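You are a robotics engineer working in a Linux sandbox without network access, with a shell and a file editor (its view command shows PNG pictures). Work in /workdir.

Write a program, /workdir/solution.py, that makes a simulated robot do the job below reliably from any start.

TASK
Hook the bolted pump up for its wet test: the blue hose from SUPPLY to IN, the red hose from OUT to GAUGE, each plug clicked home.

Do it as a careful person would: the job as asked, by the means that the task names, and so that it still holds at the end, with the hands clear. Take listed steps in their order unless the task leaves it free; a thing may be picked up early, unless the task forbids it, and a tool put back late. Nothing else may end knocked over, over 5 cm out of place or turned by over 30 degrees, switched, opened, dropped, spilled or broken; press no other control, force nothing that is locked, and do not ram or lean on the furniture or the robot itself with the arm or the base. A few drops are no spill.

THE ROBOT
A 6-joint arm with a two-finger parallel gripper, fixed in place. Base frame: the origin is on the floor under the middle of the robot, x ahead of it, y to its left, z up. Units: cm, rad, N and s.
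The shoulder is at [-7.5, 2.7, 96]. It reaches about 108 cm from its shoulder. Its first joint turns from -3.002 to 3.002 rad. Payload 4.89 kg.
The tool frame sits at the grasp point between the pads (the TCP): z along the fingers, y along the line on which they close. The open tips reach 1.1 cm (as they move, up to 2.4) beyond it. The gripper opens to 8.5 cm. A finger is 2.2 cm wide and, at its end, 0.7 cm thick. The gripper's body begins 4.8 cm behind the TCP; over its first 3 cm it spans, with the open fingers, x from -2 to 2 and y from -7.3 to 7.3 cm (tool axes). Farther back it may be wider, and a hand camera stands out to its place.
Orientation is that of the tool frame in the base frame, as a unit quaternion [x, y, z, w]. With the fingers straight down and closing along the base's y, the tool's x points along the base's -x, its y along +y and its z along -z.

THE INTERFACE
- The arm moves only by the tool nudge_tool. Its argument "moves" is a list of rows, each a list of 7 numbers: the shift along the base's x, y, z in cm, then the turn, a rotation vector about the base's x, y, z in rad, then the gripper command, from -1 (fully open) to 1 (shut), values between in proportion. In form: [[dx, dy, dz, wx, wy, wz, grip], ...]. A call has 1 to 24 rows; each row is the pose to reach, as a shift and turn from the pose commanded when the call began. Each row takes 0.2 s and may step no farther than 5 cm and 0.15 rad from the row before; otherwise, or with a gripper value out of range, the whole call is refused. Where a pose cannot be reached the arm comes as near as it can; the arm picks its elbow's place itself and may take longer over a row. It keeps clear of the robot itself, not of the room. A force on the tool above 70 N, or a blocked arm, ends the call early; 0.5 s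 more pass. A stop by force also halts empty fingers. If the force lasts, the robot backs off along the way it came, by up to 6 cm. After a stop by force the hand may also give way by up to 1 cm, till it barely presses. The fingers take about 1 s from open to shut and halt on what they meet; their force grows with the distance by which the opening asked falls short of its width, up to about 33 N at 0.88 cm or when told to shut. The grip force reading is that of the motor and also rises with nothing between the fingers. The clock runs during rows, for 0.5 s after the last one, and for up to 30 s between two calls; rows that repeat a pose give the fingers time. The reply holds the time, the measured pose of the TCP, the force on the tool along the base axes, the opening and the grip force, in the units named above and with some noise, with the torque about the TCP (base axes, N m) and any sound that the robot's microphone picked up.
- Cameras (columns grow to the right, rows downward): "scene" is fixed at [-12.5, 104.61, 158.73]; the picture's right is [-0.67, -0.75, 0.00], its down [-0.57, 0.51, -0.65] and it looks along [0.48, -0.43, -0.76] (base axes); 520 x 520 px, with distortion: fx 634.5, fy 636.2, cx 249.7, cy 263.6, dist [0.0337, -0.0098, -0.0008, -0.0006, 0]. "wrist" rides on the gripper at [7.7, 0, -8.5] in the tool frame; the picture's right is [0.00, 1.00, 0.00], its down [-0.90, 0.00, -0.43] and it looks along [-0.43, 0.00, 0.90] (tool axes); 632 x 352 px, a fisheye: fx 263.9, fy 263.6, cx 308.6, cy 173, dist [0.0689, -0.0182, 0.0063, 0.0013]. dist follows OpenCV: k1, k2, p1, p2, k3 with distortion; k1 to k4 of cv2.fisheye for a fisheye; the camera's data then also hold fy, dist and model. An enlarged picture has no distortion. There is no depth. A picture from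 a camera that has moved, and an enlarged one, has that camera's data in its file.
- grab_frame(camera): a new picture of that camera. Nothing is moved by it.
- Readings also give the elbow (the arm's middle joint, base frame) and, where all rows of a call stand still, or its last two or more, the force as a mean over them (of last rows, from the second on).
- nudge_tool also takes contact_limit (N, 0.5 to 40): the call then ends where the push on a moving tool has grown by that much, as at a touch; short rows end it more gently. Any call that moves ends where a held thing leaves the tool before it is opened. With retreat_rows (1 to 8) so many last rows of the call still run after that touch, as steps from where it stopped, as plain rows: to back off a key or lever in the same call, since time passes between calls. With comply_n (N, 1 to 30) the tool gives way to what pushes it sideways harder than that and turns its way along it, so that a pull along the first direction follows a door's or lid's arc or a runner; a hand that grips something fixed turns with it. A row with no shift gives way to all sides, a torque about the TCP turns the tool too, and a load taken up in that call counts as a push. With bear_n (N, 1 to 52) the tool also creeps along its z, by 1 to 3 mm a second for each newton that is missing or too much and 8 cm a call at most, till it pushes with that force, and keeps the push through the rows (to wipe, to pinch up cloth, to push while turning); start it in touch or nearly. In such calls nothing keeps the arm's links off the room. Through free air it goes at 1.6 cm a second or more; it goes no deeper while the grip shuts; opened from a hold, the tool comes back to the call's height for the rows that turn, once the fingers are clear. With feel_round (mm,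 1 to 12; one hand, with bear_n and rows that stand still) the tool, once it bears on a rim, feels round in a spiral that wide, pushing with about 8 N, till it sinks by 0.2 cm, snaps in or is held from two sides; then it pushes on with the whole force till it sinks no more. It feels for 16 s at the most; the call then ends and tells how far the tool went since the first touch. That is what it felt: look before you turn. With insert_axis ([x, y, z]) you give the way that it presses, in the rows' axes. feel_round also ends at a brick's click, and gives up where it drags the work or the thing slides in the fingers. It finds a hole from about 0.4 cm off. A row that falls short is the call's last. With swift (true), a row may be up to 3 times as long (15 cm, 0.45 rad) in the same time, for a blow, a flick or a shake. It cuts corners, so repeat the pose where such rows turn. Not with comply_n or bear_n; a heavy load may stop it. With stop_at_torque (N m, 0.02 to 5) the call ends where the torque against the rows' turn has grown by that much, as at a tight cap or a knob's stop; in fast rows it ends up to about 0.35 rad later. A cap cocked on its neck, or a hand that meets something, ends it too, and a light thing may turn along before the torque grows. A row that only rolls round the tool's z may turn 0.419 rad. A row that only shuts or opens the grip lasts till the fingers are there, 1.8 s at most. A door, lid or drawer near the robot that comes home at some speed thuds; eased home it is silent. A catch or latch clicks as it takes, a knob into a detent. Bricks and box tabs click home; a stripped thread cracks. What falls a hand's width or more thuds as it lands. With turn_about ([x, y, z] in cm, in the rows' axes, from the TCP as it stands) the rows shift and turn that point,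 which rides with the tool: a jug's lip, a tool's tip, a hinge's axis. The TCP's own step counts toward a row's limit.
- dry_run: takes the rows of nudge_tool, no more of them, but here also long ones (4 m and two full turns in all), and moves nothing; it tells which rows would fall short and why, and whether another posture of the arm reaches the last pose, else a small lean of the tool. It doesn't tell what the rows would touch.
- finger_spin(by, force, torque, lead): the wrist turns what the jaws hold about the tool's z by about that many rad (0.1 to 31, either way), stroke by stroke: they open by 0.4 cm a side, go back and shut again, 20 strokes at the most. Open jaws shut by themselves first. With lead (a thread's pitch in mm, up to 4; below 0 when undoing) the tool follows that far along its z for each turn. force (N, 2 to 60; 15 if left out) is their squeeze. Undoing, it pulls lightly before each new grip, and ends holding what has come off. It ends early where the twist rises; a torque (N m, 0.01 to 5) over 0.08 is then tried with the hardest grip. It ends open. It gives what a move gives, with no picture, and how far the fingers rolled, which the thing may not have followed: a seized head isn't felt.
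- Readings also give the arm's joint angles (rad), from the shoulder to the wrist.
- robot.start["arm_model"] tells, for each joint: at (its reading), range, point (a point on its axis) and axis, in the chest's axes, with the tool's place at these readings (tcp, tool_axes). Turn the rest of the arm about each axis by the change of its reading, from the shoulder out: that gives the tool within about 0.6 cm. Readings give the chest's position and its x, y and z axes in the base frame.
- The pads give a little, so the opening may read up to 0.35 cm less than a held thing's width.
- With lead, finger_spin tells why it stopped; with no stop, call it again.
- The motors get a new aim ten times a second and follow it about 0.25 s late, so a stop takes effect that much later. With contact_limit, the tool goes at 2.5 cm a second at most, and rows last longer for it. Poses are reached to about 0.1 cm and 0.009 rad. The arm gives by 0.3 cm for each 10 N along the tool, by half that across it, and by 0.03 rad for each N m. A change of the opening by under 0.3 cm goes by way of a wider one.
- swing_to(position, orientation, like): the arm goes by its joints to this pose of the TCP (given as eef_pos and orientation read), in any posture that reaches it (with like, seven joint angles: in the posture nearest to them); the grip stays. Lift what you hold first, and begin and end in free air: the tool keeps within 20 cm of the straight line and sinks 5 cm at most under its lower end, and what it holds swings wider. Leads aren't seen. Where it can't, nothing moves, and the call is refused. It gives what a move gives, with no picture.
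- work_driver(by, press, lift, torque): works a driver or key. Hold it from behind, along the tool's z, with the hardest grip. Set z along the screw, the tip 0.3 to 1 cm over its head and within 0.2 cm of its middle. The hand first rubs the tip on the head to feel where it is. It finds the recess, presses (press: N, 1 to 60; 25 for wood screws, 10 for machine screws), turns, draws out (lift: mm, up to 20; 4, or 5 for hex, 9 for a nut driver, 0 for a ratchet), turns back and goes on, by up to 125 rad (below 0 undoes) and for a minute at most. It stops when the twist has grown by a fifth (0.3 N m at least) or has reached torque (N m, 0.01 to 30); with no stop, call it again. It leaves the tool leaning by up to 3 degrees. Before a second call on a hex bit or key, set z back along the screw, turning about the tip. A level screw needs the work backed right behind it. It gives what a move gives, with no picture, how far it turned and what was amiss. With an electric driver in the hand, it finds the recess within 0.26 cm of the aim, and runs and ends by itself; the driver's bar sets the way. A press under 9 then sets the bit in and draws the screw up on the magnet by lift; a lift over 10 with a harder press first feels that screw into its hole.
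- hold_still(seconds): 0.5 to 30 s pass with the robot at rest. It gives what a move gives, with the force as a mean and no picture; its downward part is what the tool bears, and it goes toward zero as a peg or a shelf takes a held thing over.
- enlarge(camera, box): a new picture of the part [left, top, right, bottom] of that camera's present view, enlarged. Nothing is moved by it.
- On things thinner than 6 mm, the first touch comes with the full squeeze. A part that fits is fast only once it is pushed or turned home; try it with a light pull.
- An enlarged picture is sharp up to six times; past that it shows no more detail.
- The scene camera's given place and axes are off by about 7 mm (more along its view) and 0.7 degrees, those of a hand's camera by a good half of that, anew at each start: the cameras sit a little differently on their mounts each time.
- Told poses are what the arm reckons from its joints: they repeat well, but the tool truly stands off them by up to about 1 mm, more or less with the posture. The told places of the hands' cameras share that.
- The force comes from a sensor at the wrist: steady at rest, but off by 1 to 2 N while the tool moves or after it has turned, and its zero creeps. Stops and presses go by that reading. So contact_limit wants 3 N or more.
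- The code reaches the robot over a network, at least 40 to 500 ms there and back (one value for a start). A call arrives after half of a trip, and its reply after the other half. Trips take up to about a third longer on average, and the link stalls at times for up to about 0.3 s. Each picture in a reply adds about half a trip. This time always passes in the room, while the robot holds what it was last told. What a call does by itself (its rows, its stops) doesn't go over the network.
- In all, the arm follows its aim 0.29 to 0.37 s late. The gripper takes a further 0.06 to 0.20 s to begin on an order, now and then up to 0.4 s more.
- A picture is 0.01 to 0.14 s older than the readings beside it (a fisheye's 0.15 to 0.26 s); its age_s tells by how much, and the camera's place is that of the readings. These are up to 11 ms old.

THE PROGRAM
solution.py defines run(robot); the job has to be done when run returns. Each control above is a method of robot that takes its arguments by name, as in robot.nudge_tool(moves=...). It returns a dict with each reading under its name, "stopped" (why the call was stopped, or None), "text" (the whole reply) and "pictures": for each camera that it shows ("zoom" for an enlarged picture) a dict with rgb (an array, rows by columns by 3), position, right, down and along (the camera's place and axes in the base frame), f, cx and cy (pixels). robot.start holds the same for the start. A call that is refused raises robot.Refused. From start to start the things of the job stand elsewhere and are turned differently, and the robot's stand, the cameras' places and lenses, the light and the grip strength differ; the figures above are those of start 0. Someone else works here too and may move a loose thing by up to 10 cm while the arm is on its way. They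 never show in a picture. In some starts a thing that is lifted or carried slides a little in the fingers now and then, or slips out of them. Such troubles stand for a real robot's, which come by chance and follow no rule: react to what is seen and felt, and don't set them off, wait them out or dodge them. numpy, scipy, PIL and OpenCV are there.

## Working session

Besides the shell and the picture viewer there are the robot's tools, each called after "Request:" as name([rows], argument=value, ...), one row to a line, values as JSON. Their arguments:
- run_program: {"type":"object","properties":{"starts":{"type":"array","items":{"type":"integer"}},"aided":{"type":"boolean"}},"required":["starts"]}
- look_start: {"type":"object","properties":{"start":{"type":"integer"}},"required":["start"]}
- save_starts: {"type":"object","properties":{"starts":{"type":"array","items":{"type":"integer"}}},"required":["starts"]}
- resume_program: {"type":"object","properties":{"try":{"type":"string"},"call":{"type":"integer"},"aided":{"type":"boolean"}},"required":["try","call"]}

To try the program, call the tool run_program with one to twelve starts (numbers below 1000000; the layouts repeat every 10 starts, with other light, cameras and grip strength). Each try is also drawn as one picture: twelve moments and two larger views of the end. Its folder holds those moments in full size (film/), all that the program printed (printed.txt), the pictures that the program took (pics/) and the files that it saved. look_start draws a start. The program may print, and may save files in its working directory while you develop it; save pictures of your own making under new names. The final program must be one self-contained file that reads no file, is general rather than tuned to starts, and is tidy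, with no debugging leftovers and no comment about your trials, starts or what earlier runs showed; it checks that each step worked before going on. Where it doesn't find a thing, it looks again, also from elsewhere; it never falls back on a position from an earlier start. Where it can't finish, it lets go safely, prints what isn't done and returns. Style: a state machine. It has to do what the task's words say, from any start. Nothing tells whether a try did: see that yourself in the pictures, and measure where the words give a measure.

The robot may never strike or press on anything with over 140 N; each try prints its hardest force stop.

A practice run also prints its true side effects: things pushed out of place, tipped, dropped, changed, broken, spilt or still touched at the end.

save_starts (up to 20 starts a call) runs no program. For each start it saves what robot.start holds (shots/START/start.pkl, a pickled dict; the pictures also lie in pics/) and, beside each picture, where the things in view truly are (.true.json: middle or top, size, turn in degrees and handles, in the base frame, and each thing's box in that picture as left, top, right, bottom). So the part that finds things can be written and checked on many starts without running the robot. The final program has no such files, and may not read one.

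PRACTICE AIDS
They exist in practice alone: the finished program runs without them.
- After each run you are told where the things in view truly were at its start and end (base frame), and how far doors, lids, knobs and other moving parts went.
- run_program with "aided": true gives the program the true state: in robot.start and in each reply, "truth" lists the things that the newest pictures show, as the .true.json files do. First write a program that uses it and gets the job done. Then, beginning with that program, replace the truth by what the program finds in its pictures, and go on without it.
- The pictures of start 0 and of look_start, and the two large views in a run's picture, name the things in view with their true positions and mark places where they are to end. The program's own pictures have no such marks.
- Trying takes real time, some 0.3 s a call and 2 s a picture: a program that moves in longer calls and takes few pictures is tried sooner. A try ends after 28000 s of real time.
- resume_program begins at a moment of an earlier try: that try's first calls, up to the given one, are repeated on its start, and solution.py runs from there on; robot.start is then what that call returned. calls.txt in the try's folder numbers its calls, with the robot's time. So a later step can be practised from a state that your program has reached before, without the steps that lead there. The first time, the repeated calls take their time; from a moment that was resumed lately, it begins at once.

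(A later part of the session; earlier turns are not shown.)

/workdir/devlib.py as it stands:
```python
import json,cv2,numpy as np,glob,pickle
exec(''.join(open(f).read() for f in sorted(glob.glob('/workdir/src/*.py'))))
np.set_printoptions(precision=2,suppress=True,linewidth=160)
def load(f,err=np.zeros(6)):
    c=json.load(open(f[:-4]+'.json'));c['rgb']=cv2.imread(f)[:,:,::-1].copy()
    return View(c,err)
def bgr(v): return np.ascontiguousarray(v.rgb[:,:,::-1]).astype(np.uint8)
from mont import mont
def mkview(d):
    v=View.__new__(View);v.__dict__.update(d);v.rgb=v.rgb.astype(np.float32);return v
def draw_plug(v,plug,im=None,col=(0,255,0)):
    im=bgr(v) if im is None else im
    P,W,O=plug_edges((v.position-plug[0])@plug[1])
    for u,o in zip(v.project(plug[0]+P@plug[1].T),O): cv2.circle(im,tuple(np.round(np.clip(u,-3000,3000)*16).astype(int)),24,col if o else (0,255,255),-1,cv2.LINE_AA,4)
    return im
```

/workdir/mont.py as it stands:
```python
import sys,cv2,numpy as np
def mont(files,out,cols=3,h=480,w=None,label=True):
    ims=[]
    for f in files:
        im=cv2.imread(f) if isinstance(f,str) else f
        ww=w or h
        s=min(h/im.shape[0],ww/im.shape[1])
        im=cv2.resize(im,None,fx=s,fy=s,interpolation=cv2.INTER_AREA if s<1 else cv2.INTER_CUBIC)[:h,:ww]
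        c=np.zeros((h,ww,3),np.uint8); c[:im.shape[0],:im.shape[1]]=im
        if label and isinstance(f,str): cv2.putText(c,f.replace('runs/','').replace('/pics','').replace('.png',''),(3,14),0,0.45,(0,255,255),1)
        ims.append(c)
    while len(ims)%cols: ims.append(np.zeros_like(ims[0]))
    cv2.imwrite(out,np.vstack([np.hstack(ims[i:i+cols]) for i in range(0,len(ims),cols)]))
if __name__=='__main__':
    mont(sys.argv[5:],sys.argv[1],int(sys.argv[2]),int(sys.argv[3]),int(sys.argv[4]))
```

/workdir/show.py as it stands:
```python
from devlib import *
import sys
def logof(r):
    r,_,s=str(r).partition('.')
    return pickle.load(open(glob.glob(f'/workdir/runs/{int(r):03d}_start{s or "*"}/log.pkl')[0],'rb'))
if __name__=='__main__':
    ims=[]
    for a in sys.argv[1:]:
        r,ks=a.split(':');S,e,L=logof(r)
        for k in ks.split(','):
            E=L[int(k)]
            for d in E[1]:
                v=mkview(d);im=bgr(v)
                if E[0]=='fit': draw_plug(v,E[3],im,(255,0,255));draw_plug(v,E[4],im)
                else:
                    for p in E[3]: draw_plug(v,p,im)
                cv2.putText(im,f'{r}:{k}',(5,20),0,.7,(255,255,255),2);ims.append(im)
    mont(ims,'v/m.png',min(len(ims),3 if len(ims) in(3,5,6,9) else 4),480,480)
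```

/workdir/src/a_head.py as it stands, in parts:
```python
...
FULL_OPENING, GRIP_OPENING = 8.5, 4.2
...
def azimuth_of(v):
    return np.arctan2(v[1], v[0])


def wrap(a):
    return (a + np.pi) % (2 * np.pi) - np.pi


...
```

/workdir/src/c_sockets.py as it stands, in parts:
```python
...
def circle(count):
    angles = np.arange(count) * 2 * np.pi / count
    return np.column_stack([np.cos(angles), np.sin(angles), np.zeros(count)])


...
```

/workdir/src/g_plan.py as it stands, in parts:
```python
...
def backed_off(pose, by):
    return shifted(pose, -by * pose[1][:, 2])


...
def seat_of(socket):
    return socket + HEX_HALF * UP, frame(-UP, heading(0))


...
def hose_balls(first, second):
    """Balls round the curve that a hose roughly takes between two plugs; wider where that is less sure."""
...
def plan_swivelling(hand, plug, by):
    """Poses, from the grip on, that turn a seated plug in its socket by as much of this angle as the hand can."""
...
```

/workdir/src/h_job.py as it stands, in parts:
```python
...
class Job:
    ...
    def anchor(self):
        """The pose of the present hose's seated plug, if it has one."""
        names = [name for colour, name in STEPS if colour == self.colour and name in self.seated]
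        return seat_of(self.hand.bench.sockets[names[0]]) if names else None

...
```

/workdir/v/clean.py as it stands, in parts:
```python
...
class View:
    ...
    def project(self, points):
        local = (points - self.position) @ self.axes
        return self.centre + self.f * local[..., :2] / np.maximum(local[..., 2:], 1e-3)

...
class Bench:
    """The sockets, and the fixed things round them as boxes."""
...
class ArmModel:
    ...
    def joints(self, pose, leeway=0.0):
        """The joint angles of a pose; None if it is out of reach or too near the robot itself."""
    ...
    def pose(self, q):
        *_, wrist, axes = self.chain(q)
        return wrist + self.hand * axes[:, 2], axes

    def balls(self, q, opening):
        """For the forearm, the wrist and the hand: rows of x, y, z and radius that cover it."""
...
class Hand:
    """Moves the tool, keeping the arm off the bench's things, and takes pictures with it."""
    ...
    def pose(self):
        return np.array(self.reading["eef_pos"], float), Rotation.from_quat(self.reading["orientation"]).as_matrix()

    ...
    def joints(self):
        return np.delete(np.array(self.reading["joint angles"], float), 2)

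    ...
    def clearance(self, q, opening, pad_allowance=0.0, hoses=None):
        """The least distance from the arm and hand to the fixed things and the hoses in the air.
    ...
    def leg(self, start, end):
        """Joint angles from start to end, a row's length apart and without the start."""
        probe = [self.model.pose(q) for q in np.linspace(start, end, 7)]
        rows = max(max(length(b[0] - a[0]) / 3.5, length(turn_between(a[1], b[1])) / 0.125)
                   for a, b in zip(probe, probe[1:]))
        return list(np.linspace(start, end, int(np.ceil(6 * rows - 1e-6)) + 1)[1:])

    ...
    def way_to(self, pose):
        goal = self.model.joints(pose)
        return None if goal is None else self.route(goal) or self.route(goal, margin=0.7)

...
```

Request:
run_program(starts=[41,61,71,81,91,1001,1011,1021,1031,1041], aided=true)

```text
start 41: the program ran to its end; ended at 1084 s after 430 calls; force stops 0; side effects: none; picture: runs/065_start41/film.png
truly, at the start (base frame, cm): blue test hose middle [34.0, 33.1, 74.5]; blue hose plug middle [27.3, 40.8, 74.8], turned 48.0 degrees; blue hose plug middle [33.8, 45.5, 74.8], turned 50.0 degrees; red test hose middle [22.1, 74.0, 74.5]; red hose plug middle [22.8, 62.5, 74.8], turned 34.0 degrees; red hose plug middle [30.1, 65.7, 74.8], turned 34.0 degrees
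truly, at the end (base frame, cm): blue test hose middle [41.7, 45.8, 95.0]; blue hose plug middle [41.0, 37.3, 85.9], turned 169.0 degrees; blue hose plug middle [41.0, 54.1, 85.9], turned -180.0 degrees; red test hose middle [41.4, 76.4, 96.3]; red hose plug middle [41.0, 84.7, 85.9], turned 180.0 degrees; red hose plug middle [41.0, 67.9, 85.9], turned -139.0 degrees
SURVEY: a move was stopped: the arm fell short
[175.8] swivel ('blue', 'IN')
[216.9] swivel ('blue', 'IN')
SWIVEL: no clear way leads there
[265.9] fetch ('blue', 'IN')
FETCH: no clear way leads there
[322.8] swivel ('blue', 'IN')
SWIVEL: no clear way leads there
[360.5] swivel ('blue', 'IN')
[403.7] fetch ('blue', 'IN')
INSPECT: a close picture doesn't show the plug where it was seen before
[509.6] swivel ('blue', 'IN')
[509.6] fetch ('blue', 'IN')
[606.2] swivel ('blue', 'IN')
[606.2] fetch ('blue', 'IN')
[675.5] swivel ('blue', 'IN')
[675.5] fetch ('blue', 'IN')
[742.5] swivel ('blue', 'IN')
CARRY: the fingers hold no plug: they are 0.63 cm apart

start 61: the program ran to its end; ended at 895 s after 388 calls; force stops 0; side effects: none; picture: runs/065_start61/film.png
truly, at the start (base frame, cm): blue test hose middle [34.0, 33.1, 74.5]; blue hose plug middle [27.3, 40.8, 74.8], turned 48.0 degrees; blue hose plug middle [33.8, 45.5, 74.8], turned 50.0 degrees; red test hose middle [22.1, 74.0, 74.5]; red hose plug middle [22.8, 62.5, 74.8], turned 34.0 degrees; red hose plug middle [30.1, 65.7, 74.8], turned 34.0 degrees
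truly, at the end (base frame, cm): blue test hose middle [43.5, 45.5, 95.1]; blue hose plug middle [41.0, 37.3, 85.9], turned 145.0 degrees; blue hose plug middle [41.0, 54.1, 85.9], turned 15.0 degrees; red test hose middle [41.7, 76.4, 96.3]; red hose plug middle [41.0, 84.7, 85.9], turned 176.0 degrees; red hose plug middle [41.1, 67.9, 86.0], turned -136.0 degrees; wobble plate middle [28.0, -4.0, 74.6], turned -90.0 degrees
CARRY: a move was stopped: stopped in row 8: the held thing left the tool; the commanded pose is now the measured one
CARRY: a move was stopped: stopped in row 9: the held thing left the tool; the commanded pose is now the measured one
    follow row 9: the held thing left the tool; the c thud F [ 0.4 -1.   0.5] w 0.0 h 3.25
CARRY: a move was stopped: stopped in row 9: the held thing left the tool; the commanded pose is now the measured one
[273.9] swivel ('blue', 'IN')
[310.7] swivel ('blue', 'IN')
[310.7] fetch ('blue', 'IN')
FETCH: no clear way leads there
[355.4] swivel ('blue', 'IN')
[355.4] fetch ('blue', 'IN')
FETCH: no clear way leads there
[404.5] swivel ('blue', 'IN')
[404.5] fetch ('blue', 'IN')
[474.1] swivel ('blue', 'IN')
[474.1] fetch ('blue', 'IN')
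INSPECT: a close picture doesn't show the plug where it was seen before
CARRY: the fingers hold no plug: they are 0.61 cm apart
INSPECT: a close picture doesn't show the plug where it was seen before

start 71: the program ran to its end; ended at 403 s after 175 calls; force stops 0; side effects: none; picture: runs/065_start71/film.png
truly, at the start (base frame, cm): blue test hose middle [34.0, 33.1, 74.5]; blue hose plug middle [27.3, 40.8, 74.8], turned 48.0 degrees; blue hose plug middle [33.8, 45.5, 74.8], turned 50.0 degrees; red test hose middle [22.1, 74.0, 74.5]; red hose plug middle [22.8, 62.5, 74.8], turned 34.0 degrees; red hose plug middle [30.1, 65.7, 74.8], turned 34.0 degrees
truly, at the end (base frame, cm): blue test hose middle [42.9, 44.4, 95.6]; blue hose plug middle [41.0, 37.3, 85.9], turned 67.0 degrees; blue hose plug middle [41.0, 54.1, 85.9], turned -9.0 degrees; red test hose middle [41.6, 76.4, 96.3]; red hose plug middle [41.0, 84.7, 85.9], turned -178.0 degrees; red hose plug middle [41.0, 67.9, 85.9], turned -134.0 degrees; piston middle [37.0, 2.4, 74.8], turned -90.0 degrees; wobble plate middle [28.0, -4.0, 74.6], turned -90.0 degrees
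CARRY: the fingers hold no plug: they are 0.92 cm apart

start 81: the program ran to its end; ended at 343 s after 161 calls; force stops 0; side effects: none; picture: runs/065_start81/film.png
truly, at the start (base frame, cm): blue test hose middle [34.0, 33.1, 74.5]; blue hose plug middle [27.3, 40.8, 74.8], turned 48.0 degrees; blue hose plug middle [33.8, 45.5, 74.8], turned 50.0 degrees; red test hose middle [22.1, 74.0, 74.5]; red hose plug middle [22.8, 62.5, 74.8], turned 34.0 degrees; red hose plug middle [30.1, 65.7, 74.8], turned 34.0 degrees
truly, at the end (base frame, cm): blue test hose middle [42.4, 44.3, 95.8]; blue hose plug middle [41.0, 37.3, 85.9], turned 60.0 degrees; blue hose plug middle [41.0, 54.1, 85.9], turned -38.0 degrees; red test hose middle [41.4, 76.3, 96.3]; red hose plug middle [41.0, 84.7, 85.9], turned 179.0 degrees; red hose plug middle [41.0, 67.9, 85.9], turned -139.0 degrees

start 91: the program ran to its end; ended at 381 s after 174 calls; force stops 0; side effects: none; picture: runs/065_start91/film.png
truly, at the start (base frame, cm): blue test hose middle [34.0, 33.1, 74.5]; blue hose plug middle [27.3, 40.8, 74.8], turned 48.0 degrees; blue hose plug middle [33.8, 45.5, 74.8], turned 50.0 degrees; red test hose middle [22.1, 74.0, 74.5]; red hose plug middle [22.8, 62.5, 74.8], turned 34.0 degrees; red hose plug middle [30.1, 65.7, 74.8], turned 34.0 degrees
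truly, at the end (base frame, cm): blue test hose middle [44.6, 44.0, 94.4]; blue hose plug middle [41.0, 37.3, 85.9], turned 64.0 degrees; blue hose plug middle [41.0, 54.1, 85.9], turned 30.0 degrees; red test hose middle [41.5, 76.4, 96.3]; red hose plug middle [41.0, 84.7, 85.9], turned 179.0 degrees; red hose plug middle [41.0, 67.9, 85.9], turned -136.0 degrees
CARRY: the fingers hold no plug: they are 0.65 cm apart

start 1001: the program ran to its end; ended at 975 s after 386 calls; force stops 0; side effects: none; picture: runs/065_start1001/film.png
truly, at the start (base frame, cm): blue test hose middle [34.0, 33.1, 74.5]; blue hose plug middle [27.3, 40.8, 74.8], turned 48.0 degrees; blue hose plug middle [33.8, 45.5, 74.8], turned 50.0 degrees; red test hose middle [22.1, 74.0, 74.5]; red hose plug middle [22.8, 62.5, 74.8], turned 34.0 degrees; red hose plug middle [30.1, 65.7, 74.8], turned 34.0 degrees
truly, at the end (base frame, cm): blue test hose middle [38.8, 46.2, 74.8]; blue hose plug middle [49.3, 45.5, 74.8], turned 104.0 degrees; blue hose plug middle [49.4, 47.7, 74.8], turned 132.0 degrees; red test hose middle [22.1, 74.0, 74.5]; red hose plug middle [22.8, 62.5, 74.8], turned 34.0 degrees; red hose plug middle [30.1, 65.7, 74.8], turned 34.0 degrees; piston middle [37.0, 2.4, 74.8], turned -90.0 degrees; hook-up chart middle [74.6, 57.4, 87.3], turned -92.0 degrees
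[162.0] swivel ('blue', 'IN')
[202.1] swivel ('blue', 'IN')
SWIVEL: no clear way leads there
[232.4] fetch ('blue', 'IN')
FETCH: no clear way leads there
[286.4] swivel ('blue', 'IN')
[322.9] swivel ('blue', 'IN')
[322.9] fetch ('blue', 'IN')
INSPECT: a close picture doesn't show the plug where it was seen before
[461.1] swivel ('blue', 'IN')
[461.1] fetch ('blue', 'IN')
[554.2] swivel ('blue', 'IN')
[554.2] fetch ('blue', 'IN')
INSPECT: a close picture doesn't show the plug where it was seen before
[663.8] swivel ('blue', 'IN')
[663.8] fetch ('blue', 'IN')
[746.5] swivel ('blue', 'IN')
[746.5] fetch ('blue', 'IN')
[804.3] swivel ('blue', 'IN')
[804.3] fetch ('blue', 'IN')
    follow None pop F [-0.6  0.5 -1.6] w 0.63 
[860.8] swivel ('blue', 'IN')
[860.8] fetch ('blue', 'IN')
[959.9] swivel ('blue', 'IN')
SWIVEL: the fingers hold no plug: they are 0.00 cm apart
blue plug in IN: NOT DONE
red plug in OUT: NOT DONE
red plug in GAUGE: NOT DONE

start 1011: the program ran to its end; ended at 439 s after 190 calls; force stops 0; side effects: none; picture: runs/065_start1011/film.png
truly, at the start (base frame, cm): blue test hose middle [34.0, 33.1, 74.5]; blue hose plug middle [27.3, 40.8, 74.8], turned 48.0 degrees; blue hose plug middle [33.8, 45.5, 74.8], turned 50.0 degrees; red test hose middle [22.1, 74.0, 74.5]; red hose plug middle [22.8, 62.5, 74.8], turned 34.0 degrees; red hose plug middle [30.1, 65.7, 74.8], turned 34.0 degrees
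truly, at the end (base frame, cm): blue test hose middle [42.4, 44.4, 95.8]; blue hose plug middle [41.0, 37.3, 85.9], turned 59.0 degrees; blue hose plug middle [41.0, 54.1, 85.9], turned -35.0 degrees; red test hose middle [41.6, 76.4, 96.3]; red hose plug middle [41.0, 84.7, 85.9], turned -180.0 degrees; red hose plug middle [41.0, 67.9, 85.9], turned -139.0 degrees; piston middle [37.0, 2.4, 74.8], turned -90.0 degrees; piston middle [37.0, -2.3, 74.8], turned -90.0 degrees; wobble plate middle [28.0, -4.0, 74.6], turned -90.0 degrees
GRIP: the fingers hold no plug: they are 2.00 cm apart
GRIP: the fingers hold no plug: they are 2.08 cm apart

start 1021: the program ran to its end; ended at 533 s after 229 calls; force stops 0; side effects: none; picture: runs/065_start1021/film.png
truly, at the start (base frame, cm): blue test hose middle [34.0, 33.1, 74.5]; blue hose plug middle [27.3, 40.8, 74.8], turned 48.0 degrees; blue hose plug middle [33.8, 45.5, 74.8], turned 50.0 degrees; red test hose middle [22.1, 74.0, 74.5]; red hose plug middle [22.8, 62.5, 74.8], turned 34.0 degrees; red hose plug middle [30.1, 65.7, 74.8], turned 34.0 degrees
truly, at the end (base frame, cm): blue test hose middle [43.7, 45.1, 95.2]; blue hose plug middle [41.0, 37.3, 85.9], turned 121.0 degrees; blue hose plug middle [41.0, 54.1, 85.9], turned 18.0 degrees; red test hose middle [41.5, 76.4, 96.3]; red hose plug middle [41.0, 84.7, 85.9], turned 175.0 degrees; red hose plug middle [41.0, 67.9, 85.9], turned -139.0 degrees
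SURVEY: a move was stopped: the arm fell short
[183.5] swivel ('blue', 'IN')
[225.1] swivel ('blue', 'IN')
SWIVEL: no clear way leads there
[248.8] fetch ('blue', 'IN')

start 1031: the program ran to its end; ended at 740 s after 300 calls; force stops 0; side effects: none; picture: runs/065_start1031/film.png
truly, at the start (base frame, cm): blue test hose middle [34.0, 33.1, 74.5]; blue hose plug middle [27.3, 40.8, 74.8], turned 48.0 degrees; blue hose plug middle [33.8, 45.5, 74.8], turned 50.0 degrees; red test hose middle [22.1, 74.0, 74.5]; red hose plug middle [22.8, 62.5, 74.8], turned 34.0 degrees; red hose plug middle [30.1, 65.7, 74.8], turned 34.0 degrees; piston middle [37.0, 2.4, 74.8], turned -90.0 degrees; valve plate middle [48.7, -5.0, 74.7], turned -90.0 degrees; piston middle [37.0, -2.3, 74.8], turned -90.0 degrees; wobble plate middle [28.0, -4.0, 74.6], turned -90.0 degrees
truly, at the end (base frame, cm): blue test hose middle [43.3, 45.2, 95.3]; blue hose plug middle [41.0, 37.3, 85.9], turned 137.0 degrees; blue hose plug middle [41.0, 54.1, 85.9], turned -2.0 degrees; red test hose middle [39.3, 77.0, 95.8]; red hose plug middle [40.9, 84.7, 85.9], turned -91.0 degrees; red hose plug middle [41.0, 67.9, 85.9], turned -139.0 degrees
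[141.7] swivel ('blue', 'IN')
[182.6] swivel ('blue', 'IN')
[182.6] fetch ('blue', 'IN')
FETCH: no clear way leads there
[235.5] swivel ('blue', 'IN')
[235.5] fetch ('blue', 'IN')
GRIP: a move was stopped: the arm fell short
[346.4] swivel ('blue', 'IN')
[346.4] fetch ('blue', 'IN')
CARRY: the fingers hold no plug: they are 0.99 cm apart
RECOVER: a move was stopped: stopped in row 1: the held thing left the tool; the commanded pose is now the measured one
CARRY: the fingers hold no plug: they are 0.88 cm apart

start 1041: the program ran to its end; ended at 741 s after 289 calls; force stops 0; side effects: none; picture: runs/065_start1041/film.png
truly, at the start (base frame, cm): blue test hose middle [34.0, 33.1, 74.5]; blue hose plug middle [27.3, 40.8, 74.8], turned 48.0 degrees; blue hose plug middle [33.8, 45.5, 74.8], turned 50.0 degrees; red test hose middle [22.1, 74.0, 74.5]; red hose plug middle [22.8, 62.5, 74.8], turned 34.0 degrees; red hose plug middle [30.1, 65.7, 74.8], turned 34.0 degrees
truly, at the end (base frame, cm): blue test hose middle [43.5, 45.5, 95.0]; blue hose plug middle [41.0, 37.3, 85.9], turned 150.0 degrees; blue hose plug middle [41.0, 54.1, 85.9], turned 0.0 degrees; red test hose middle [41.5, 76.4, 96.3]; red hose plug middle [41.0, 84.7, 85.9], turned -176.0 degrees; red hose plug middle [41.0, 67.9, 85.9], turned -140.0 degrees
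SURVEY: a move was stopped: the arm fell short
[185.5] swivel ('blue', 'IN')
[226.9] swivel ('blue', 'IN')
SWIVEL: no clear way leads there
[249.2] fetch ('blue', 'IN')
FETCH: no clear way leads there
[303.2] swivel ('blue', 'IN')
SWIVEL: no clear way leads there
[349.3] swivel ('blue', 'IN')
[383.8] fetch ('blue', 'IN')
INSPECT: a close picture doesn't show the plug where it was seen before
```

```bash
cd /workdir && grep -h -A1 "TEXT" runs/065_*/dev.txt | cut -c1-520; for s in 1001; do grep -v "follow None None" runs/065_start$s/dev.txt | grep -v -E "find#[0-9]+ [0-9] *(\[[^]]*\]\[[^]]*\])?$|ends None|hose#" | sed -n '/release/,$p' | cut -c1-200; done
```

```text
    TEXT time_s: 20.2 | eef_pos: [15.91, -24.89, 108.36] | orientation: [0.208, 0.918, 0.325, 0.086] | force: [2.7, 2.0, 2.0] | ft_torque: [-0.41, 0.41, 0.22] | gripper_width: 8.51 | gripper_force: 0.1 | joint angles: [-1.852, -0.251, 0.0, 1.92, 0.991, 1.445, -1.452] | elbow: [9.6, 10.0, 137.21] | out of reach, approached as far as the arm can: row 5 (row 5: the arm would meet the robot's body; short by 2.6 cm and 0.035 rad 
    goal [ 13.77 -25.37 107.04] [-1.92 -0.25  1.95  1.02  1.46 -1.48] now [-1.85 -0.25  1.92  0.99  1.45 -1.45] rows 5
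--
    TEXT time_s: 332.4 | eef_pos: [30.39, 38.94, 81.88] | orientation: [-0.581, 0.653, -0.002, 0.486] | force: [0.1, 2.0, 0.1] | ft_torque: [-0.17, 0.03, -0.16] | gripper_width: 4.25 | gripper_force: 0.1 | joint angles: [0.709, 0.906, 0.0, 2.641, 4.559, 1.559, -0.738] | elbow: [30.9, 22.3, 122.2] | out of reach, approached as far as the arm can: row 9 (row 9: the arm would meet the robot's body; short by 2.1 cm and 0.0 rad) 
    goal [31.78 38.76 80.3 ] [ 0.67  0.97  2.61  4.59  1.52 -0.76] now [ 0.71  0.91  2.64  4.56  1.56 -0.74] rows 9
--
    TEXT time_s: 20.9 | eef_pos: [15.96, -24.9, 108.16] | orientation: [0.209, 0.918, 0.326, 0.089] | force: [-0.8, 1.8, 2.0] | ft_torque: [-0.41, 0.01, -0.15] | gripper_width: 8.52 | gripper_force: 0.1 | joint angles: [-1.855, -0.251, 0.0, 1.925, 0.995, 1.44, -1.454] | elbow: [9.59, 9.9, 137.19] | out of reach, approached as far as the arm can: row 5 (row 5: the arm would meet the robot's body; short by 2.1 cm and 0.017 ra 
    goal [ 14.2  -25.36 107.04] [-1.91 -0.24  1.95  1.02  1.46 -1.47] now [-1.85 -0.25  1.93  0.99  1.44 -1.45] rows 5
--
    TEXT time_s: 13.2 | eef_pos: [16.04, -24.74, 108.25] | orientation: [0.209, 0.917, 0.327, 0.088] | force: [0.6, 1.4, -0.3] | ft_torque: [-0.07, 0.06, 0.05] | gripper_width: 8.51 | gripper_force: 0.1 | joint angles: [-1.854, -0.255, 0.0, 1.927, 0.991, 1.442, -1.45] | elbow: [9.7, 10.1, 137.09] | out of reach, approached as far as the arm can: row 5 (row 5: the arm would meet the robot's body; short by 2.2 cm and 0.035 ra 
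    goal [ 14.27 -25.16 107.07] [-1.91 -0.25  1.95  1.02  1.46 -1.47] now [-1.85 -0.26  1.93  0.99  1.44 -1.45] rows 5
[127.0] release ('blue', 'SUPPLY')
[131.2] find ('blue', 'IN')
    find#10 6 [40.98 37.24 86.02][-0.04 -0.01 -1.  ] [45.11 41.54 77.07][-0.2  -0.38 -0.9 ]
[162.0] inspect ('blue', 'IN')
[162.0] swivel ('blue', 'IN')
[191.4] find ('blue', 'IN')
    find#12 3 [40.97 37.28 85.99][ 0.03 -0.03 -1.  ] [39.82 42.38 77.05][ 0.5  -0.21 -0.84]
[202.1] inspect ('blue', 'IN')
[202.1] swivel ('blue', 'IN')
SWIVEL: no clear way leads there
[202.1] recover ('blue', 'IN')
[212.9] find ('blue', 'IN')
    find#15 4 [40.95 37.29 86.03][-0.01 -0.02 -1.  ] [39.78 42.43 77.05][ 0.5  -0.19 -0.85]
[232.4] inspect ('blue', 'IN')
[232.4] fetch ('blue', 'IN')
    fetch plan (array([35.81, 43.48, 81.94]), array([ 0.86, -0.07, -0.5 ])) [[36.0, 43.0, 92.0], [32.0, 44.0, 92.0], [32.0, 44.0, 83.0], [32.0, 44.0, 81.0]] cpu 0.5
FETCH: no clear way leads there
[253.5] recover ('blue', 'IN')
[264.4] find ('blue', 'IN')
    find#19 4 [40.96 37.29 86.04][-0.01 -0.02 -1.  ] [39.77 42.62 77.03][ 0.53 -0.08 -0.85]
[286.4] inspect ('blue', 'IN')
[286.4] swivel ('blue', 'IN')
[312.0] find ('blue', 'IN')
    find#21 3 [40.97 37.27 86.02][-0.   -0.01 -1.  ] [37.82 41.52 76.97][ 0.57  0.09 -0.82]
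[322.9] swivel ('blue', 'IN')
[322.9] fetch ('blue', 'IN')
    fetch plan (array([34.35, 43.22, 83.7 ]), array([ 0.23, -0.93, -0.3 ])) [[34.0, 43.0, 94.0], [34.0, 46.0, 94.0], [34.0, 46.0, 85.0], [34.0, 46.0, 83.0]] cpu 0.5
[371.2] find ('blue', 'IN')
    find#24 3 [40.82 37.24 86.04][-0.04  0.01 -1.  ] [36.36 41.61 76.52][ 0.5   0.08 -0.86]
[383.7] inspect ('blue', 'IN')
    fit#25 [36.76 41.39 76.1 ] [ 0.44  0.2  -0.88] d [ 0.4  -0.23 -0.42] shares [0.78 0.  ]
INSPECT: a close picture doesn't show the plug where it was seen before
[404.2] recover ('blue', 'IN')
[408.0] find ('blue', 'IN')
    find#28 4 [41.   37.2  86.04][ 0.01 -0.02 -1.  ] [34.94 39.01 76.61][ 0.42 -0.03 -0.91]
[432.6] inspect ('blue', 'IN')
    fit#29 [34.98 39.08 76.5 ] [ 0.41  0.   -0.91] d [ 0.04  0.07 -0.11] shares [0.79 0.96]
[461.1] swivel ('blue', 'IN')
[461.1] fetch ('blue', 'IN')
    fetch plan (array([32.78, 42.02, 86.22]), array([-0.02, -0.97, -0.24])) [[33.0, 42.0, 97.0], [34.0, 46.0, 97.0], [34.0, 46.0, 88.0], [34.0, 46.0, 86.0]] cpu 0.4
[509.9] find ('blue', 'IN')
    find#33 4 [40.97 37.26 86.05][-0.   -0.01 -1.  ] [36.08 40.94 76.57][ 0.48  0.08 -0.87]
[531.9] inspect ('blue', 'IN')
    fit#34 [36.09 40.89 76.54] [ 0.47  0.11 -0.88] d [ 0.01 -0.05 -0.03] shares [0.85 0.91]
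    plan cost 2.81 lean 50 tool [ 0.12 -0.7  -0.7 ] az -40 1.0 None cpu 8.8
[554.2] swivel ('blue', 'IN')
[554.2] fetch ('blue', 'IN')
    fetch plan (array([32.75, 40.28, 90.91]), array([-0.12,  0.79, -0.6 ])) [[33.0, 40.0, 101.0], [34.0, 43.0, 101.0], [34.0, 43.0, 92.0], [34.0, 43.0, 90.0]] cpu 0.3
[598.5] find ('blue', 'IN')
    find#37 3 [40.86 37.22 86.1 ][ 0.02 -0.   -1.  ] [36.2  41.73 76.52][ 0.46  0.12 -0.88]
[615.0] inspect ('blue', 'IN')
    fit#38 [36.49 41.61 76.25] [ 0.47  0.16 -0.87] d [ 0.29 -0.12 -0.27] shares [0.76 0.04]
INSPECT: a close picture doesn't show the plug where it was seen before
[635.7] recover ('blue', 'IN')
[639.6] find ('blue', 'IN')
    find#41 4 [40.96 37.18 86.06][ 0.01 -0.02 -1.  ] [35.25 39.46 76.62][ 0.44 -0.02 -0.9 ]
[663.8] swivel ('blue', 'IN')
[663.8] fetch ('blue', 'IN')
    fetch plan (array([32.41, 39.5 , 89.73]), array([-0.03,  0.82, -0.57])) [[32.0, 39.0, 100.0], [34.0, 43.0, 100.0], [34.0, 43.0, 91.0], [34.0, 43.0, 89.0]] cpu 0.3
[707.8] find ('blue', 'IN')
    find#44 3 [36.33 41.15 76.54][ 0.49  0.07 -0.87] [40.93 37.25 86.06][ 0.01 -0.02 -1.  ]
[723.5] inspect ('blue', 'IN')
    fit#45 [36.34 41.13 76.54] [ 0.46  0.14 -0.88] d [ 0.01 -0.02 -0.  ] shares [0.66 0.96]
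    plan cost 5.19 lean 35 tool [ 0.43  0.69 -0.58] az -40 -1.0 None cpu 11.6
[746.5] swivel ('blue', 'IN')
[746.5] fetch ('blue', 'IN')
    fetch plan (array([32.2 , 41.5 , 93.33]), array([-0.1 ,  0.94, -0.33])) [[32.0, 42.0, 104.0], [34.0, 43.0, 104.0], [34.0, 43.0, 95.0], [34.0, 43.0, 93.0]] cpu 0.6
[794.8] find ('blue', 'IN')
    find#47 2 [40.87 37.39 86.14][ 0.03 -0.05 -1.  ] [37.59 43.59 76.64][ 0.41  0.12 -0.91]
[804.3] inspect ('blue', 'IN')
[804.3] swivel ('blue', 'IN')
[804.3] fetch ('blue', 'IN')
    fetch plan (array([40.36, 40.75, 93.76]), array([-0.06,  0.35, -0.94])) [[40.0, 41.0, 104.0], [34.0, 44.0, 104.0], [34.0, 44.0, 95.0], [34.0, 44.0, 93.0]] cpu 0.5
    follow None pop F [-0.6  0.5 -1.6] w 0.63 
[847.7] find ('blue', 'IN')
[860.8] inspect ('blue', 'IN')
[860.8] swivel ('blue', 'IN')
[860.8] fetch ('blue', 'IN')
    fetch plan (array([18.81, 51.67, 76.62]), array([-0.02, -0.  , -1.  ])) [[19.0, 52.0, 87.0], [34.0, 44.0, 87.0], [34.0, 44.0, 78.0], [34.0, 44.0, 76.0]] cpu 0.5
    follow row 8: the force on the tool changed by as None F [ 0.  -0.5 -0.5] w 0.69 
[906.5] find ('blue', 'IN')
[959.9] swivel ('blue', 'IN')
SWIVEL: the fingers hold no plug: they are 0.00 cm apart
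[971.6] recover ('blue', 'IN')
[975.3] find ('blue', 'IN')
[975.3] give_up ('blue', 'IN')
blue plug in SUPPLY: clicked home
blue plug in IN: NOT DONE
red plug in OUT: NOT DONE
red plug in GAUGE: NOT DONE
```

```bash
cd /workdir && grep -B7 "no clear way" runs/065_*/dev.txt | grep -E "find#|hose#|no clear" | cut -c1-150 | grep -B1 "no clear"; cat > t38.py <<'E'
from show import *
import time
def setup(r,s,k):
    S,e,L=logof(f'{r}.{s}')
    st=pickle.load(open(f'shots/{s if s<100 else 1}/start.pkl','rb'))
    class Rb: start=st
    h=Hand(Rb);h.bench=Bench(S);h.mount_error=e;h.opening=GRIP_OPENING
    v=mkview(L[k][1][-1]);A=v.told_axes@h.eye_axes.T;p=v.told_position-A@h.eye
    q=h.model.joints((p,A),0.1)
    h.reading=dict(h.reading,eef_pos=p,orientation=Rotation.from_matrix(A).as_quat(),gripper_width=4.2);h.reading['joint angles']=np.insert(q,2,0);h.aim=h.pose
    return h,S,L
if __name__=='__main__':
    h,S,L=setup(65,1001,12);anchor=seat_of(S['SUPPLY']);pl=L[12][3][1]
    h.hoses['blue']=hose_balls(anchor,pl)[2:]
    st=plan_swivelling(h,anchor,wrap(azimuth_of(h.bench.handy)-azimuth_of(pl[0]-anchor[0])))
    g=h.model.joints(backed_off(st[0],5));print(h.joints,h.pose[0],h.pose[1][:,2],g,h.clearance(h.joints,4.2),h.clearance(g,4.2),h.way_to(backed_off(st[0],5)) is not None)
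    print(np.array([h.clearance(q,4.2) for q in h.leg(h.joints,g)]))
    t=time.time();[h.clearance(g,4.2) for _ in range(200)];print((time.time()-t)/200)
    t=time.time();[h.leg(h.joints,g) for _ in range(200)];print((time.time()-t)/200)
    q=np.array([0.709,0.906,2.641,4.559,1.559,-0.738]);F,W,H=h.model.balls(q,4.2);print(F[-3:],W,H[:6],h.model.base,h.clearance(q,4.2))
E
python t38.py
```

```text
runs/065_start1001/dev.txt-    find#12 3 [40.97 37.28 85.99][ 0.03 -0.03 -1.  ] [39.82 42.38 77.05][ 0.5  -0.21 -0.84]
runs/065_start1001/dev.txt:SWIVEL: no clear way leads there
--
runs/065_start1001/dev.txt-    hose#16 5 289
runs/065_start1001/dev.txt:FETCH: no clear way leads there
--
runs/065_start1021/dev.txt-    find#11 3 [41.05 37.32 86.03][ 0.01 -0.02 -1.  ] [39.95 42.5  77.02][ 0.5  -0.18 -0.85]
runs/065_start1021/dev.txt:SWIVEL: no clear way leads there
--
runs/065_start1031/dev.txt-    hose#9 5 291
runs/065_start1031/dev.txt:FETCH: no clear way leads there
--
runs/065_start1041/dev.txt-    find#9 3 [41.13 37.35 86.19][ 0.   -0.04 -1.  ] [39.05 42.04 77.09][ 0.55 -0.09 -0.83]
runs/065_start1041/dev.txt:SWIVEL: no clear way leads there
--
runs/065_start1041/dev.txt-    hose#12 5 369
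runs/065_start1041/dev.txt:FETCH: no clear way leads there
--
runs/065_start1041/dev.txt-    find#14 3 [41.12 37.33 86.18][-0.02 -0.04 -1.  ] [39.1  42.07 77.1 ][ 0.55 -0.09 -0.83]
runs/065_start1041/dev.txt:SWIVEL: no clear way leads there
--
runs/065_start41/dev.txt-    find#9 3 [40.94 37.26 86.17][ 0.01 -0.04 -1.  ] [38.66 42.07 77.07][ 0.56 -0.02 -0.83]
runs/065_start41/dev.txt:SWIVEL: no clear way leads there
--
runs/065_start41/dev.txt-    hose#15 5 275
runs/065_start41/dev.txt:FETCH: no clear way leads there
--
runs/065_start41/dev.txt-    find#17 3 [40.9  37.28 86.17][-0.   -0.04 -1.  ] [38.72 42.1  77.12][ 0.56 -0.04 -0.82]
runs/065_start41/dev.txt:SWIVEL: no clear way leads there
--
runs/065_start61/dev.txt-    hose#18 5 283
runs/065_start61/dev.txt:FETCH: no clear way leads there
--
runs/065_start61/dev.txt-    hose#21 5 320
runs/065_start61/dev.txt:FETCH: no clear way leads there
[1.19 0.76 1.07 1.19 2.13 2.53] [28.89 58.68 94.33] [ 0.3  -0.67 -0.68] [0.58 0.27 2.66 3.8  1.62 0.04] 4.569328038422635 2.4445925875572856 False
[ 4.67  4.77  4.5   2.59  0.87 -0.17 -0.47 -1.16 -1.28 -1.31 -0.72 -2.07 -3.63 -4.29 -3.76 -2.73 -1.75  0.22  2.38  2.44]
0.0005437135696411133
0.00167205810546875
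[[21.81 14.48 94.19  6.2 ]
 [20.51 13.36 90.19  6.2 ]
 [19.21 12.24 86.19  6.2 ]] [[20.18 11.1  86.19  4.5 ]
 [17.87 13.8  86.19  4.5 ]
 [15.56 16.49 86.19  4.5 ]
 [13.25 19.19 86.19  4.5 ]
 [10.94 21.88 86.19  4.5 ]
 [ 9.93 21.02 84.07  4.5 ]
 [11.19 22.1  86.72  4.5 ]
 [12.45 23.17 89.37  4.5 ]
 [13.7  24.25 92.02  4.5 ]
 [14.96 25.33 94.67  4.5 ]] [[23.99 33.3  87.14  4.  ]
 [22.08 31.62 88.73  4.  ]
 [20.18 29.93 90.32  4.  ]
 [18.27 28.25 91.91  4.  ]
 [16.36 26.57 93.5   4.  ]
 [13.82 24.32 95.62  4.  ]] [ 6.01  0.   96.  ] 2.5640638237431626
```

```bash
cd /workdir && python - <<'E'
import json,glob
IN=[(41,64.1),(41,54.1),(46,59.1),(41,59.1),(41,54.1),(46,64.1),(51,54.1),(51,54.1),(56,54.1),(46,54.1)]
seen={}
for f in glob.glob('shots/*/pics/*.true.json'):
    s=int(f.split('/')[1])%10;T=json.load(open(f));T=T['things'] if isinstance(T,dict) else T
    for t in T:
        if 'chart' in t['name'] or (s==1 and 'hose' not in t['name']): seen[s,t['name']]=t
for (s,n),t in sorted(seen.items()): print(s,n,round(t['centre'][0]-IN[s][0],1),round(t['centre'][1]-IN[s][1],1),{k:v for k,v in t.items() if k not in('name','box')})
E
cat probe.py | head -40; cat src/d_plugs.py | sed -n '/^def hose_points/,$p'
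```

```text
1 piston -4.0 -51.7 {'centre': [37.0, 2.4, 74.8], 'size': [1.2, 1.2, 1.6], 'yaw': -90.0, 'tilt': 0, 'foot_top_z': [74.0, 75.6]}
1 valve plate 7.7 -59.1 {'centre': [48.7, -5.0, 74.7], 'size': [8.0, 7.3, 1.5], 'yaw': -90.0, 'tilt': 0, 'foot_top_z': [74.0, 75.5]}
4 hook-up chart 32.9 12.1 {'centre': [73.9, 66.2, 87.3], 'size': [42.0, 19.3, 26.5], 'yaw': -92.0, 'tilt': 0, 'foot_top_z': [74.0, 100.5]}
import re
def run(robot):
    h=Hand(robot);print(h.model.base,h.joints.round(2))
    for elbow in (2.35,1.6):
      out=[]
      for pan in np.arange(0.2,2.3,0.2):
        lifts=np.linspace(0.2,-0.7,19)
        P=[h.model.pose(np.array([pan,l,elbow,l+elbow,1.57,pan])) for l in lifts]
        rows=[np.concatenate([p-h.aim[0],turn_between(h.aim[1],a),[-1]]).tolist() for p,a in P]
        r=robot.dry_run(moves=rows);m=re.search(r'row (\d+): ([^;]*)',r['text'])
        if pan==0.2 and elbow>2: print(list(r),r['text'][:500])
        out.append('%.1f:%s'%(pan,m and '%.2f %s'%(lifts[int(m[1])-1],m[2][-6:])))
      print(elbow,*out,sep=' | ')
def hose_points(views, colour, bench, around):
    """The points of a grid round this place that have the hose's colour in all pictures, three at least.

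    A point may be hidden in one picture, if in two others it accounts for colour that nothing else does.
    """
    if len(views) < 3:
        return np.zeros((0, 3))
    across, heights = np.arange(-26, 26, 0.4), np.arange(HOSE_RADIUS, 28, 0.4)
    grid = np.stack(np.meshgrid(around[0] + across, around[1] + across, bench.top + heights), axis=-1)
    coloured = np.array([sample(tint(blur(view.rgb, 0.8), colour), view.project(grid)) > 0.5 for view in views])
    likely = coloured.sum(0) >= max(3, len(views) - 1)
    points, coloured = grid[likely], coloured[:, likely]
    sure = coloured.all(0)
    alone = [KDTree(pixels[sure]).query(pixels)[0] > 6 for pixels in (view.project(points) for view in views)]
    return points[(sure | (np.sum(coloured & alone, axis=0) >= 2)) & bench.is_open(points)]


def strands(points):
    """Poses, with z along the hose, of short stretches where the hose runs alone."""
    found = []
    for point in points:
        near = points[length(points - point) < 2.0]
        if len(near) > 15 and all(length(near.mean(0) - other[0]) > 1.5 for other in found):
            spread, axes = np.linalg.eigh(np.cov(near.T))
            if spread[2] > 1.0 ** 2 and spread[1] < 0.45 ** 2:
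                found.append((near.mean(0), frame(axes[:, 2], axes[:, 0])))
    return found


def thick_part(points):
    """The middle of those points where the hose is as thick as a plug; None if it is thin all over."""
    thick = [point for point in points if np.sum(length(points - point) < 1.25) > 62]
    return np.median(thick, axis=0) if thick else None


def inside_plug(points, shrink=0.015):
    radius, z = length(points[..., :2]) + shrink, points[..., 2]
    flats = np.max(points @ circle(12)[1::2].T, axis=-1) + shrink
    return ((flats < HEX_FLAT) & (np.abs(z) < HEX_HALF - shrink)
            | (radius < NOSE_RADIUS) & (z > 0) & (z < NOSE_END - shrink)
            | (radius < FERRULE_RADIUS) & (z < 0) & (z > FERRULE_END + shrink)
            | (radius < HOSE_RADIUS) & (z < 0))


def plug_edges(eye, hidden=IN_THE_OPEN):
    """Points on the edges of a plug that show from the eye (plug axes).

    Returns the points, the edges' directions there, and which of them lie on the hexagon's outline.
    """
    corners, faces = HEX_RADIUS * circle(6), circle(12)[1::2]
    shown = faces @ eye > HEX_FLAT
    edges = []
    for k in range(6):
        if shown[k] or shown[k - 1]:
            edges += [(corners[k] + z * UP, UP, shown[k] != shown[k - 1]) for z in np.linspace(-1.1, 1.1, 12)]
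        for end in (-1, 1):
            end_shown = end * eye[2] > HEX_HALF
            if shown[k] or end_shown:
                side = corners[(k + 1) % 6] - corners[k]
                edges += [(0.95 * (corners[k] + t * side) + end * HEX_HALF * UP, side, shown[k] != end_shown)
                          for t in np.linspace(0.2, 0.8, 5)]
    for radius, end in ((NOSE_RADIUS, NOSE_END), (FERRULE_RADIUS, FERRULE_END)):
        way = np.sign(end)
        for side in (-1, 1):
            flank = radius * heading(azimuth_of(eye) + side * np.arccos(min(radius / length(eye[:2]), 1)))
            edges += [(flank + z * UP, UP, False) for z in np.linspace(way * (HEX_HALF + 0.15), end - way * 0.2, 8)]
    arcs = ((FERRULE_RADIUS - 0.02, FERRULE_END, 0), (NOSE_RADIUS, NOSE_END - NOSE_CHAMFER, 0),
            (NOSE_RADIUS - NOSE_CHAMFER, NOSE_END, np.pi * (eye[2] > NOSE_END)))
    for radius, z, side in arcs:
        for round_by in np.linspace(-0.8, 0.8, 7) + azimuth_of(eye) + side:
            edges.append((radius * heading(round_by) + z * UP, heading(round_by + np.pi / 2), False))
    points, ways, outline = map(np.array, zip(*edges))
    sights = points[:, None] + unit(eye - points)[:, None] * np.arange(0.15, 4, 0.1)[:, None]
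    clear = ~inside_plug(sights).any(1) & ((points[:, 2] <= hidden[0]) | (points[:, 2] >= hidden[1]))
    return points[clear], ways[clear], outline[clear]


def match_edges(view, image, colour, plug, reach, outline_only, hidden):
    """Pair points of the plug's edges with the picture's edges within reach.

    Returns the points (plug axes), the pixels, the edges' normals, and the share of the outline that was found.
    """
    points, ways, outline = plug_edges((view.position - plug[0]) @ plug[1], hidden)
    pixels = view.project(plug[0] + points @ plug[1].T)
    tangents = unit(view.project(plug[0] + (points + 0.05 * ways) @ plug[1].T) - pixels)
    normals = tangents[:, ::-1] * [1, -1]
    normals *= np.where(np.sum(normals * (pixels - view.project(plug[0])), axis=1) < 0, -1, 1)[:, None]
    per_cm = view.f / max(view.depth(plug[0]), 3.0)
    offsets = np.arange(-np.ceil(reach * per_cm) - 1, np.ceil(reach * per_cm) + 1.1, 0.25)
    places = pixels[:, None] + normals[:, None] * offsets[:, None]
    slope = length(sample(image, places + normals[:, None]) - sample(image, places - normals[:, None]))
    aside = normals[:, None] * max(3.5, 0.04 * per_cm)
    leaves_colour = tint(sample(image, places - aside), colour) - tint(sample(image, places + aside), colour) > 0.35
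    slope *= (leaves_colour | ~outline[:, None]) & view.contains(places, 5)
    best = slope.argmax(1)
    found = (slope.max(1) > 2.5) & (best > 0) & (best < len(offsets) - 1) & (outline | (not outline_only))
    share = np.sum(found & outline) / max(outline.sum(), 1)
    return points[found], places[np.arange(len(best)), best][found], normals[found] / per_cm, share


def refine_plug(views, colour, starts, stages, belief=None, hidden=IN_THE_OPEN):
    """Draw each starting pose onto the pictures' edges and keep the best.

    Returns it with the share of its outline found in each picture.  belief(pose) gives further errors to keep small.
    """
    images = [blur(view.rgb, 1.0) for view in views]

    def match(plug, reach, outline_only):
        return [match_edges(view, image, colour, plug, reach, outline_only, hidden)
                for view, image in zip(views, images)]

    def improve(plug, reach, outline_only):
        matches = match(plug, reach, outline_only)

        def moved(x):
            return plug[0] + x[:3], turn(x[3:]) @ plug[1]

        def misfit(x):
            centre, axes = moved(x)
            errors = [np.sum((view.project(centre + points @ axes.T) - pixels) * normals, axis=1)
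                      for view, (points, pixels, normals, _) in zip(views, matches)]
            scaled = np.concatenate(errors) / (reach / 5)
            robust = np.sign(scaled) * np.sqrt(np.log1p(scaled ** 2))
            roll = x[3:] @ plug[1][:, 2] / (0.02 if outline_only else 0.5)
            return np.concatenate([robust, x / 0.5, [roll], belief((centre, axes)) if belief else []])

        fit = least_squares(misfit, np.zeros(6), max_nfev=12)
        count = sum(len(points) for points, *_ in matches)
        return moved(fit.x), np.sum(np.exp(-fit.fun[:count] ** 2)) - 0.5 * np.sum(fit.fun[count:] ** 2)

    results = []
    for plug in starts:
        for stage in stages:
            plug, merit = improve(plug, *stage)
        results.append((merit, plug))
    plug = max(results, key=lambda result: result[0])[1]
    return plug, [share for *_, share in match(plug, 0.15, True)]


def fit_plug(views, colour, guess, **options):
    """A plug's exact pose from a rough one, however it is rolled, with the shares of its outline found."""
    starts = [(guess[0], guess[1] @ turn(roll * UP)) for roll in np.arange(6) * np.pi / 18]
    return refine_plug(views, colour, starts, OUTLINE_STAGES + EDGE_STAGES, **options)


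def colour_steps(view, tinted, centres, axes):
    """For a plug at each of these places, how clearly the colour changes at the ends of hexagon and ferrule."""
    points, _, outline = plug_edges((view.position - centres.mean(0)) @ axes, IN_THE_FINGERS)

    def step(group, coloured_side):
        offsets = coloured_side * np.array([0.05, -0.05, 0.3, -0.3])
        places = centres[:, None, None] + (points[group][:, None] + np.outer(offsets, UP)) @ axes.T
        return sample(tinted, view.project(places)).mean(1) @ [2, -2, 1, -1] if group.any() else 0

    z = points[:, 2]
    front = np.maximum(step(outline & (z > 0), -1), step(~outline & (z == HEX_HALF), -1))   # its face may be too dark
    return front + step(outline & (z < 0), 1) + step(z == FERRULE_END, -1)


def fit_held_plug(view, colour, tool, expected, width, in_doubt=False):
    """The pose of a plug between the pads, however far it has slid or tipped, and the share of its outline found.

    One picture tells distance and tilt only roughly, so the expected pose counts too while the picture agrees with it.
    """
    across_pads = tool[1][:, 1]
    centre = expected[0] - across_pads * ((expected[0] - tool[0]) @ across_pads)
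    sight = frame(across_pads, centre - view.position)
    square = frame(np.cross(across_pads, np.cross(expected[1][:, 2], across_pads)), across_pads)
    off_corners = np.arccos(np.clip((width + PAD_GIVE) / (2 * HEX_RADIUS), np.sqrt(0.75), 1))
    unmoved = [(centre, square @ turn(roll * UP)) for roll in (-off_corners, off_corners)]

    def fit(starts, firmness):
        def belief(plug):
            slid, tipped = plug[0] - centre, plug[1][:, 2] - square[:, 2]
            return [slid @ across_pads / 0.05, tipped @ across_pads / 0.005,
                    firmness * slid @ sight[:, 0], *1.5 * firmness * tipped]
        plug, shares = refine_plug([view], colour, starts, EDGE_STAGES[:1] + EDGE_STAGES, belief, IN_THE_FINGERS)
        return plug, shares[0]

    tinted = tint(blur(view.rgb, 1.5), colour)
    shifts = itertools.product(np.arange(-1.6, 1.7, 0.2), np.arange(-2.0, 2.01, 0.05), (-0.1, 0, 0.1))
    centres = centre + np.array(list(shifts)) @ sight.T
    guesses = []
    for tip, (_, rolled) in itertools.product(np.arange(-0.8, 0.81, 0.08), unmoved):
        axes = turn(tip * across_pads) @ rolled
        scores = colour_steps(view, tinted, centres, axes)
        guesses.append((scores.max(), (centres[scores.argmax()], axes)))
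    guesses.sort(key=lambda guess: -guess[0])
    plug, share = fit(unmoved, 40)
    agrees = colour_steps(view, tinted, plug[0][None], plug[1])[0] > 0.6 * guesses[0][0]
    tipped = angle(guesses[0][1][1][:, 2], square[:, 2]) > 0.28
    if agrees and length(plug[0] - centre) < 0.25 and not tipped and not in_doubt:
        return plug, share
    return fit([plug for _, plug in guesses[:4]], 3)
```

```bash
cd /workdir && python - <<'E'
from devlib import *
ims=[]
for f in('runs/056_start31/pics/010_zoom.png','runs/056_start31/pics/012_zoom.png','runs/056_start31/pics/015_zoom.png','runs/056_start31/pics/000_scene.png'):
    v=load(f);im=bgr(v)
    for b,z,c in((24,0,(0,255,0)),(33,26.5,(255,0,0)),(36,26.5,(0,255,255)),(39,26.5,(0,0,255))):
        for y in np.linspace(36.4,78.4,15):
            u=v.project(np.array([41+b,y,74.+z]));cv2.circle(im,tuple(np.clip(u,-999,2000).astype(int).tolist()),2,c,-1)
    ims.append(im)
mont(ims,'v/m.png',2,600,600)
E
```

```text
(no output)
```

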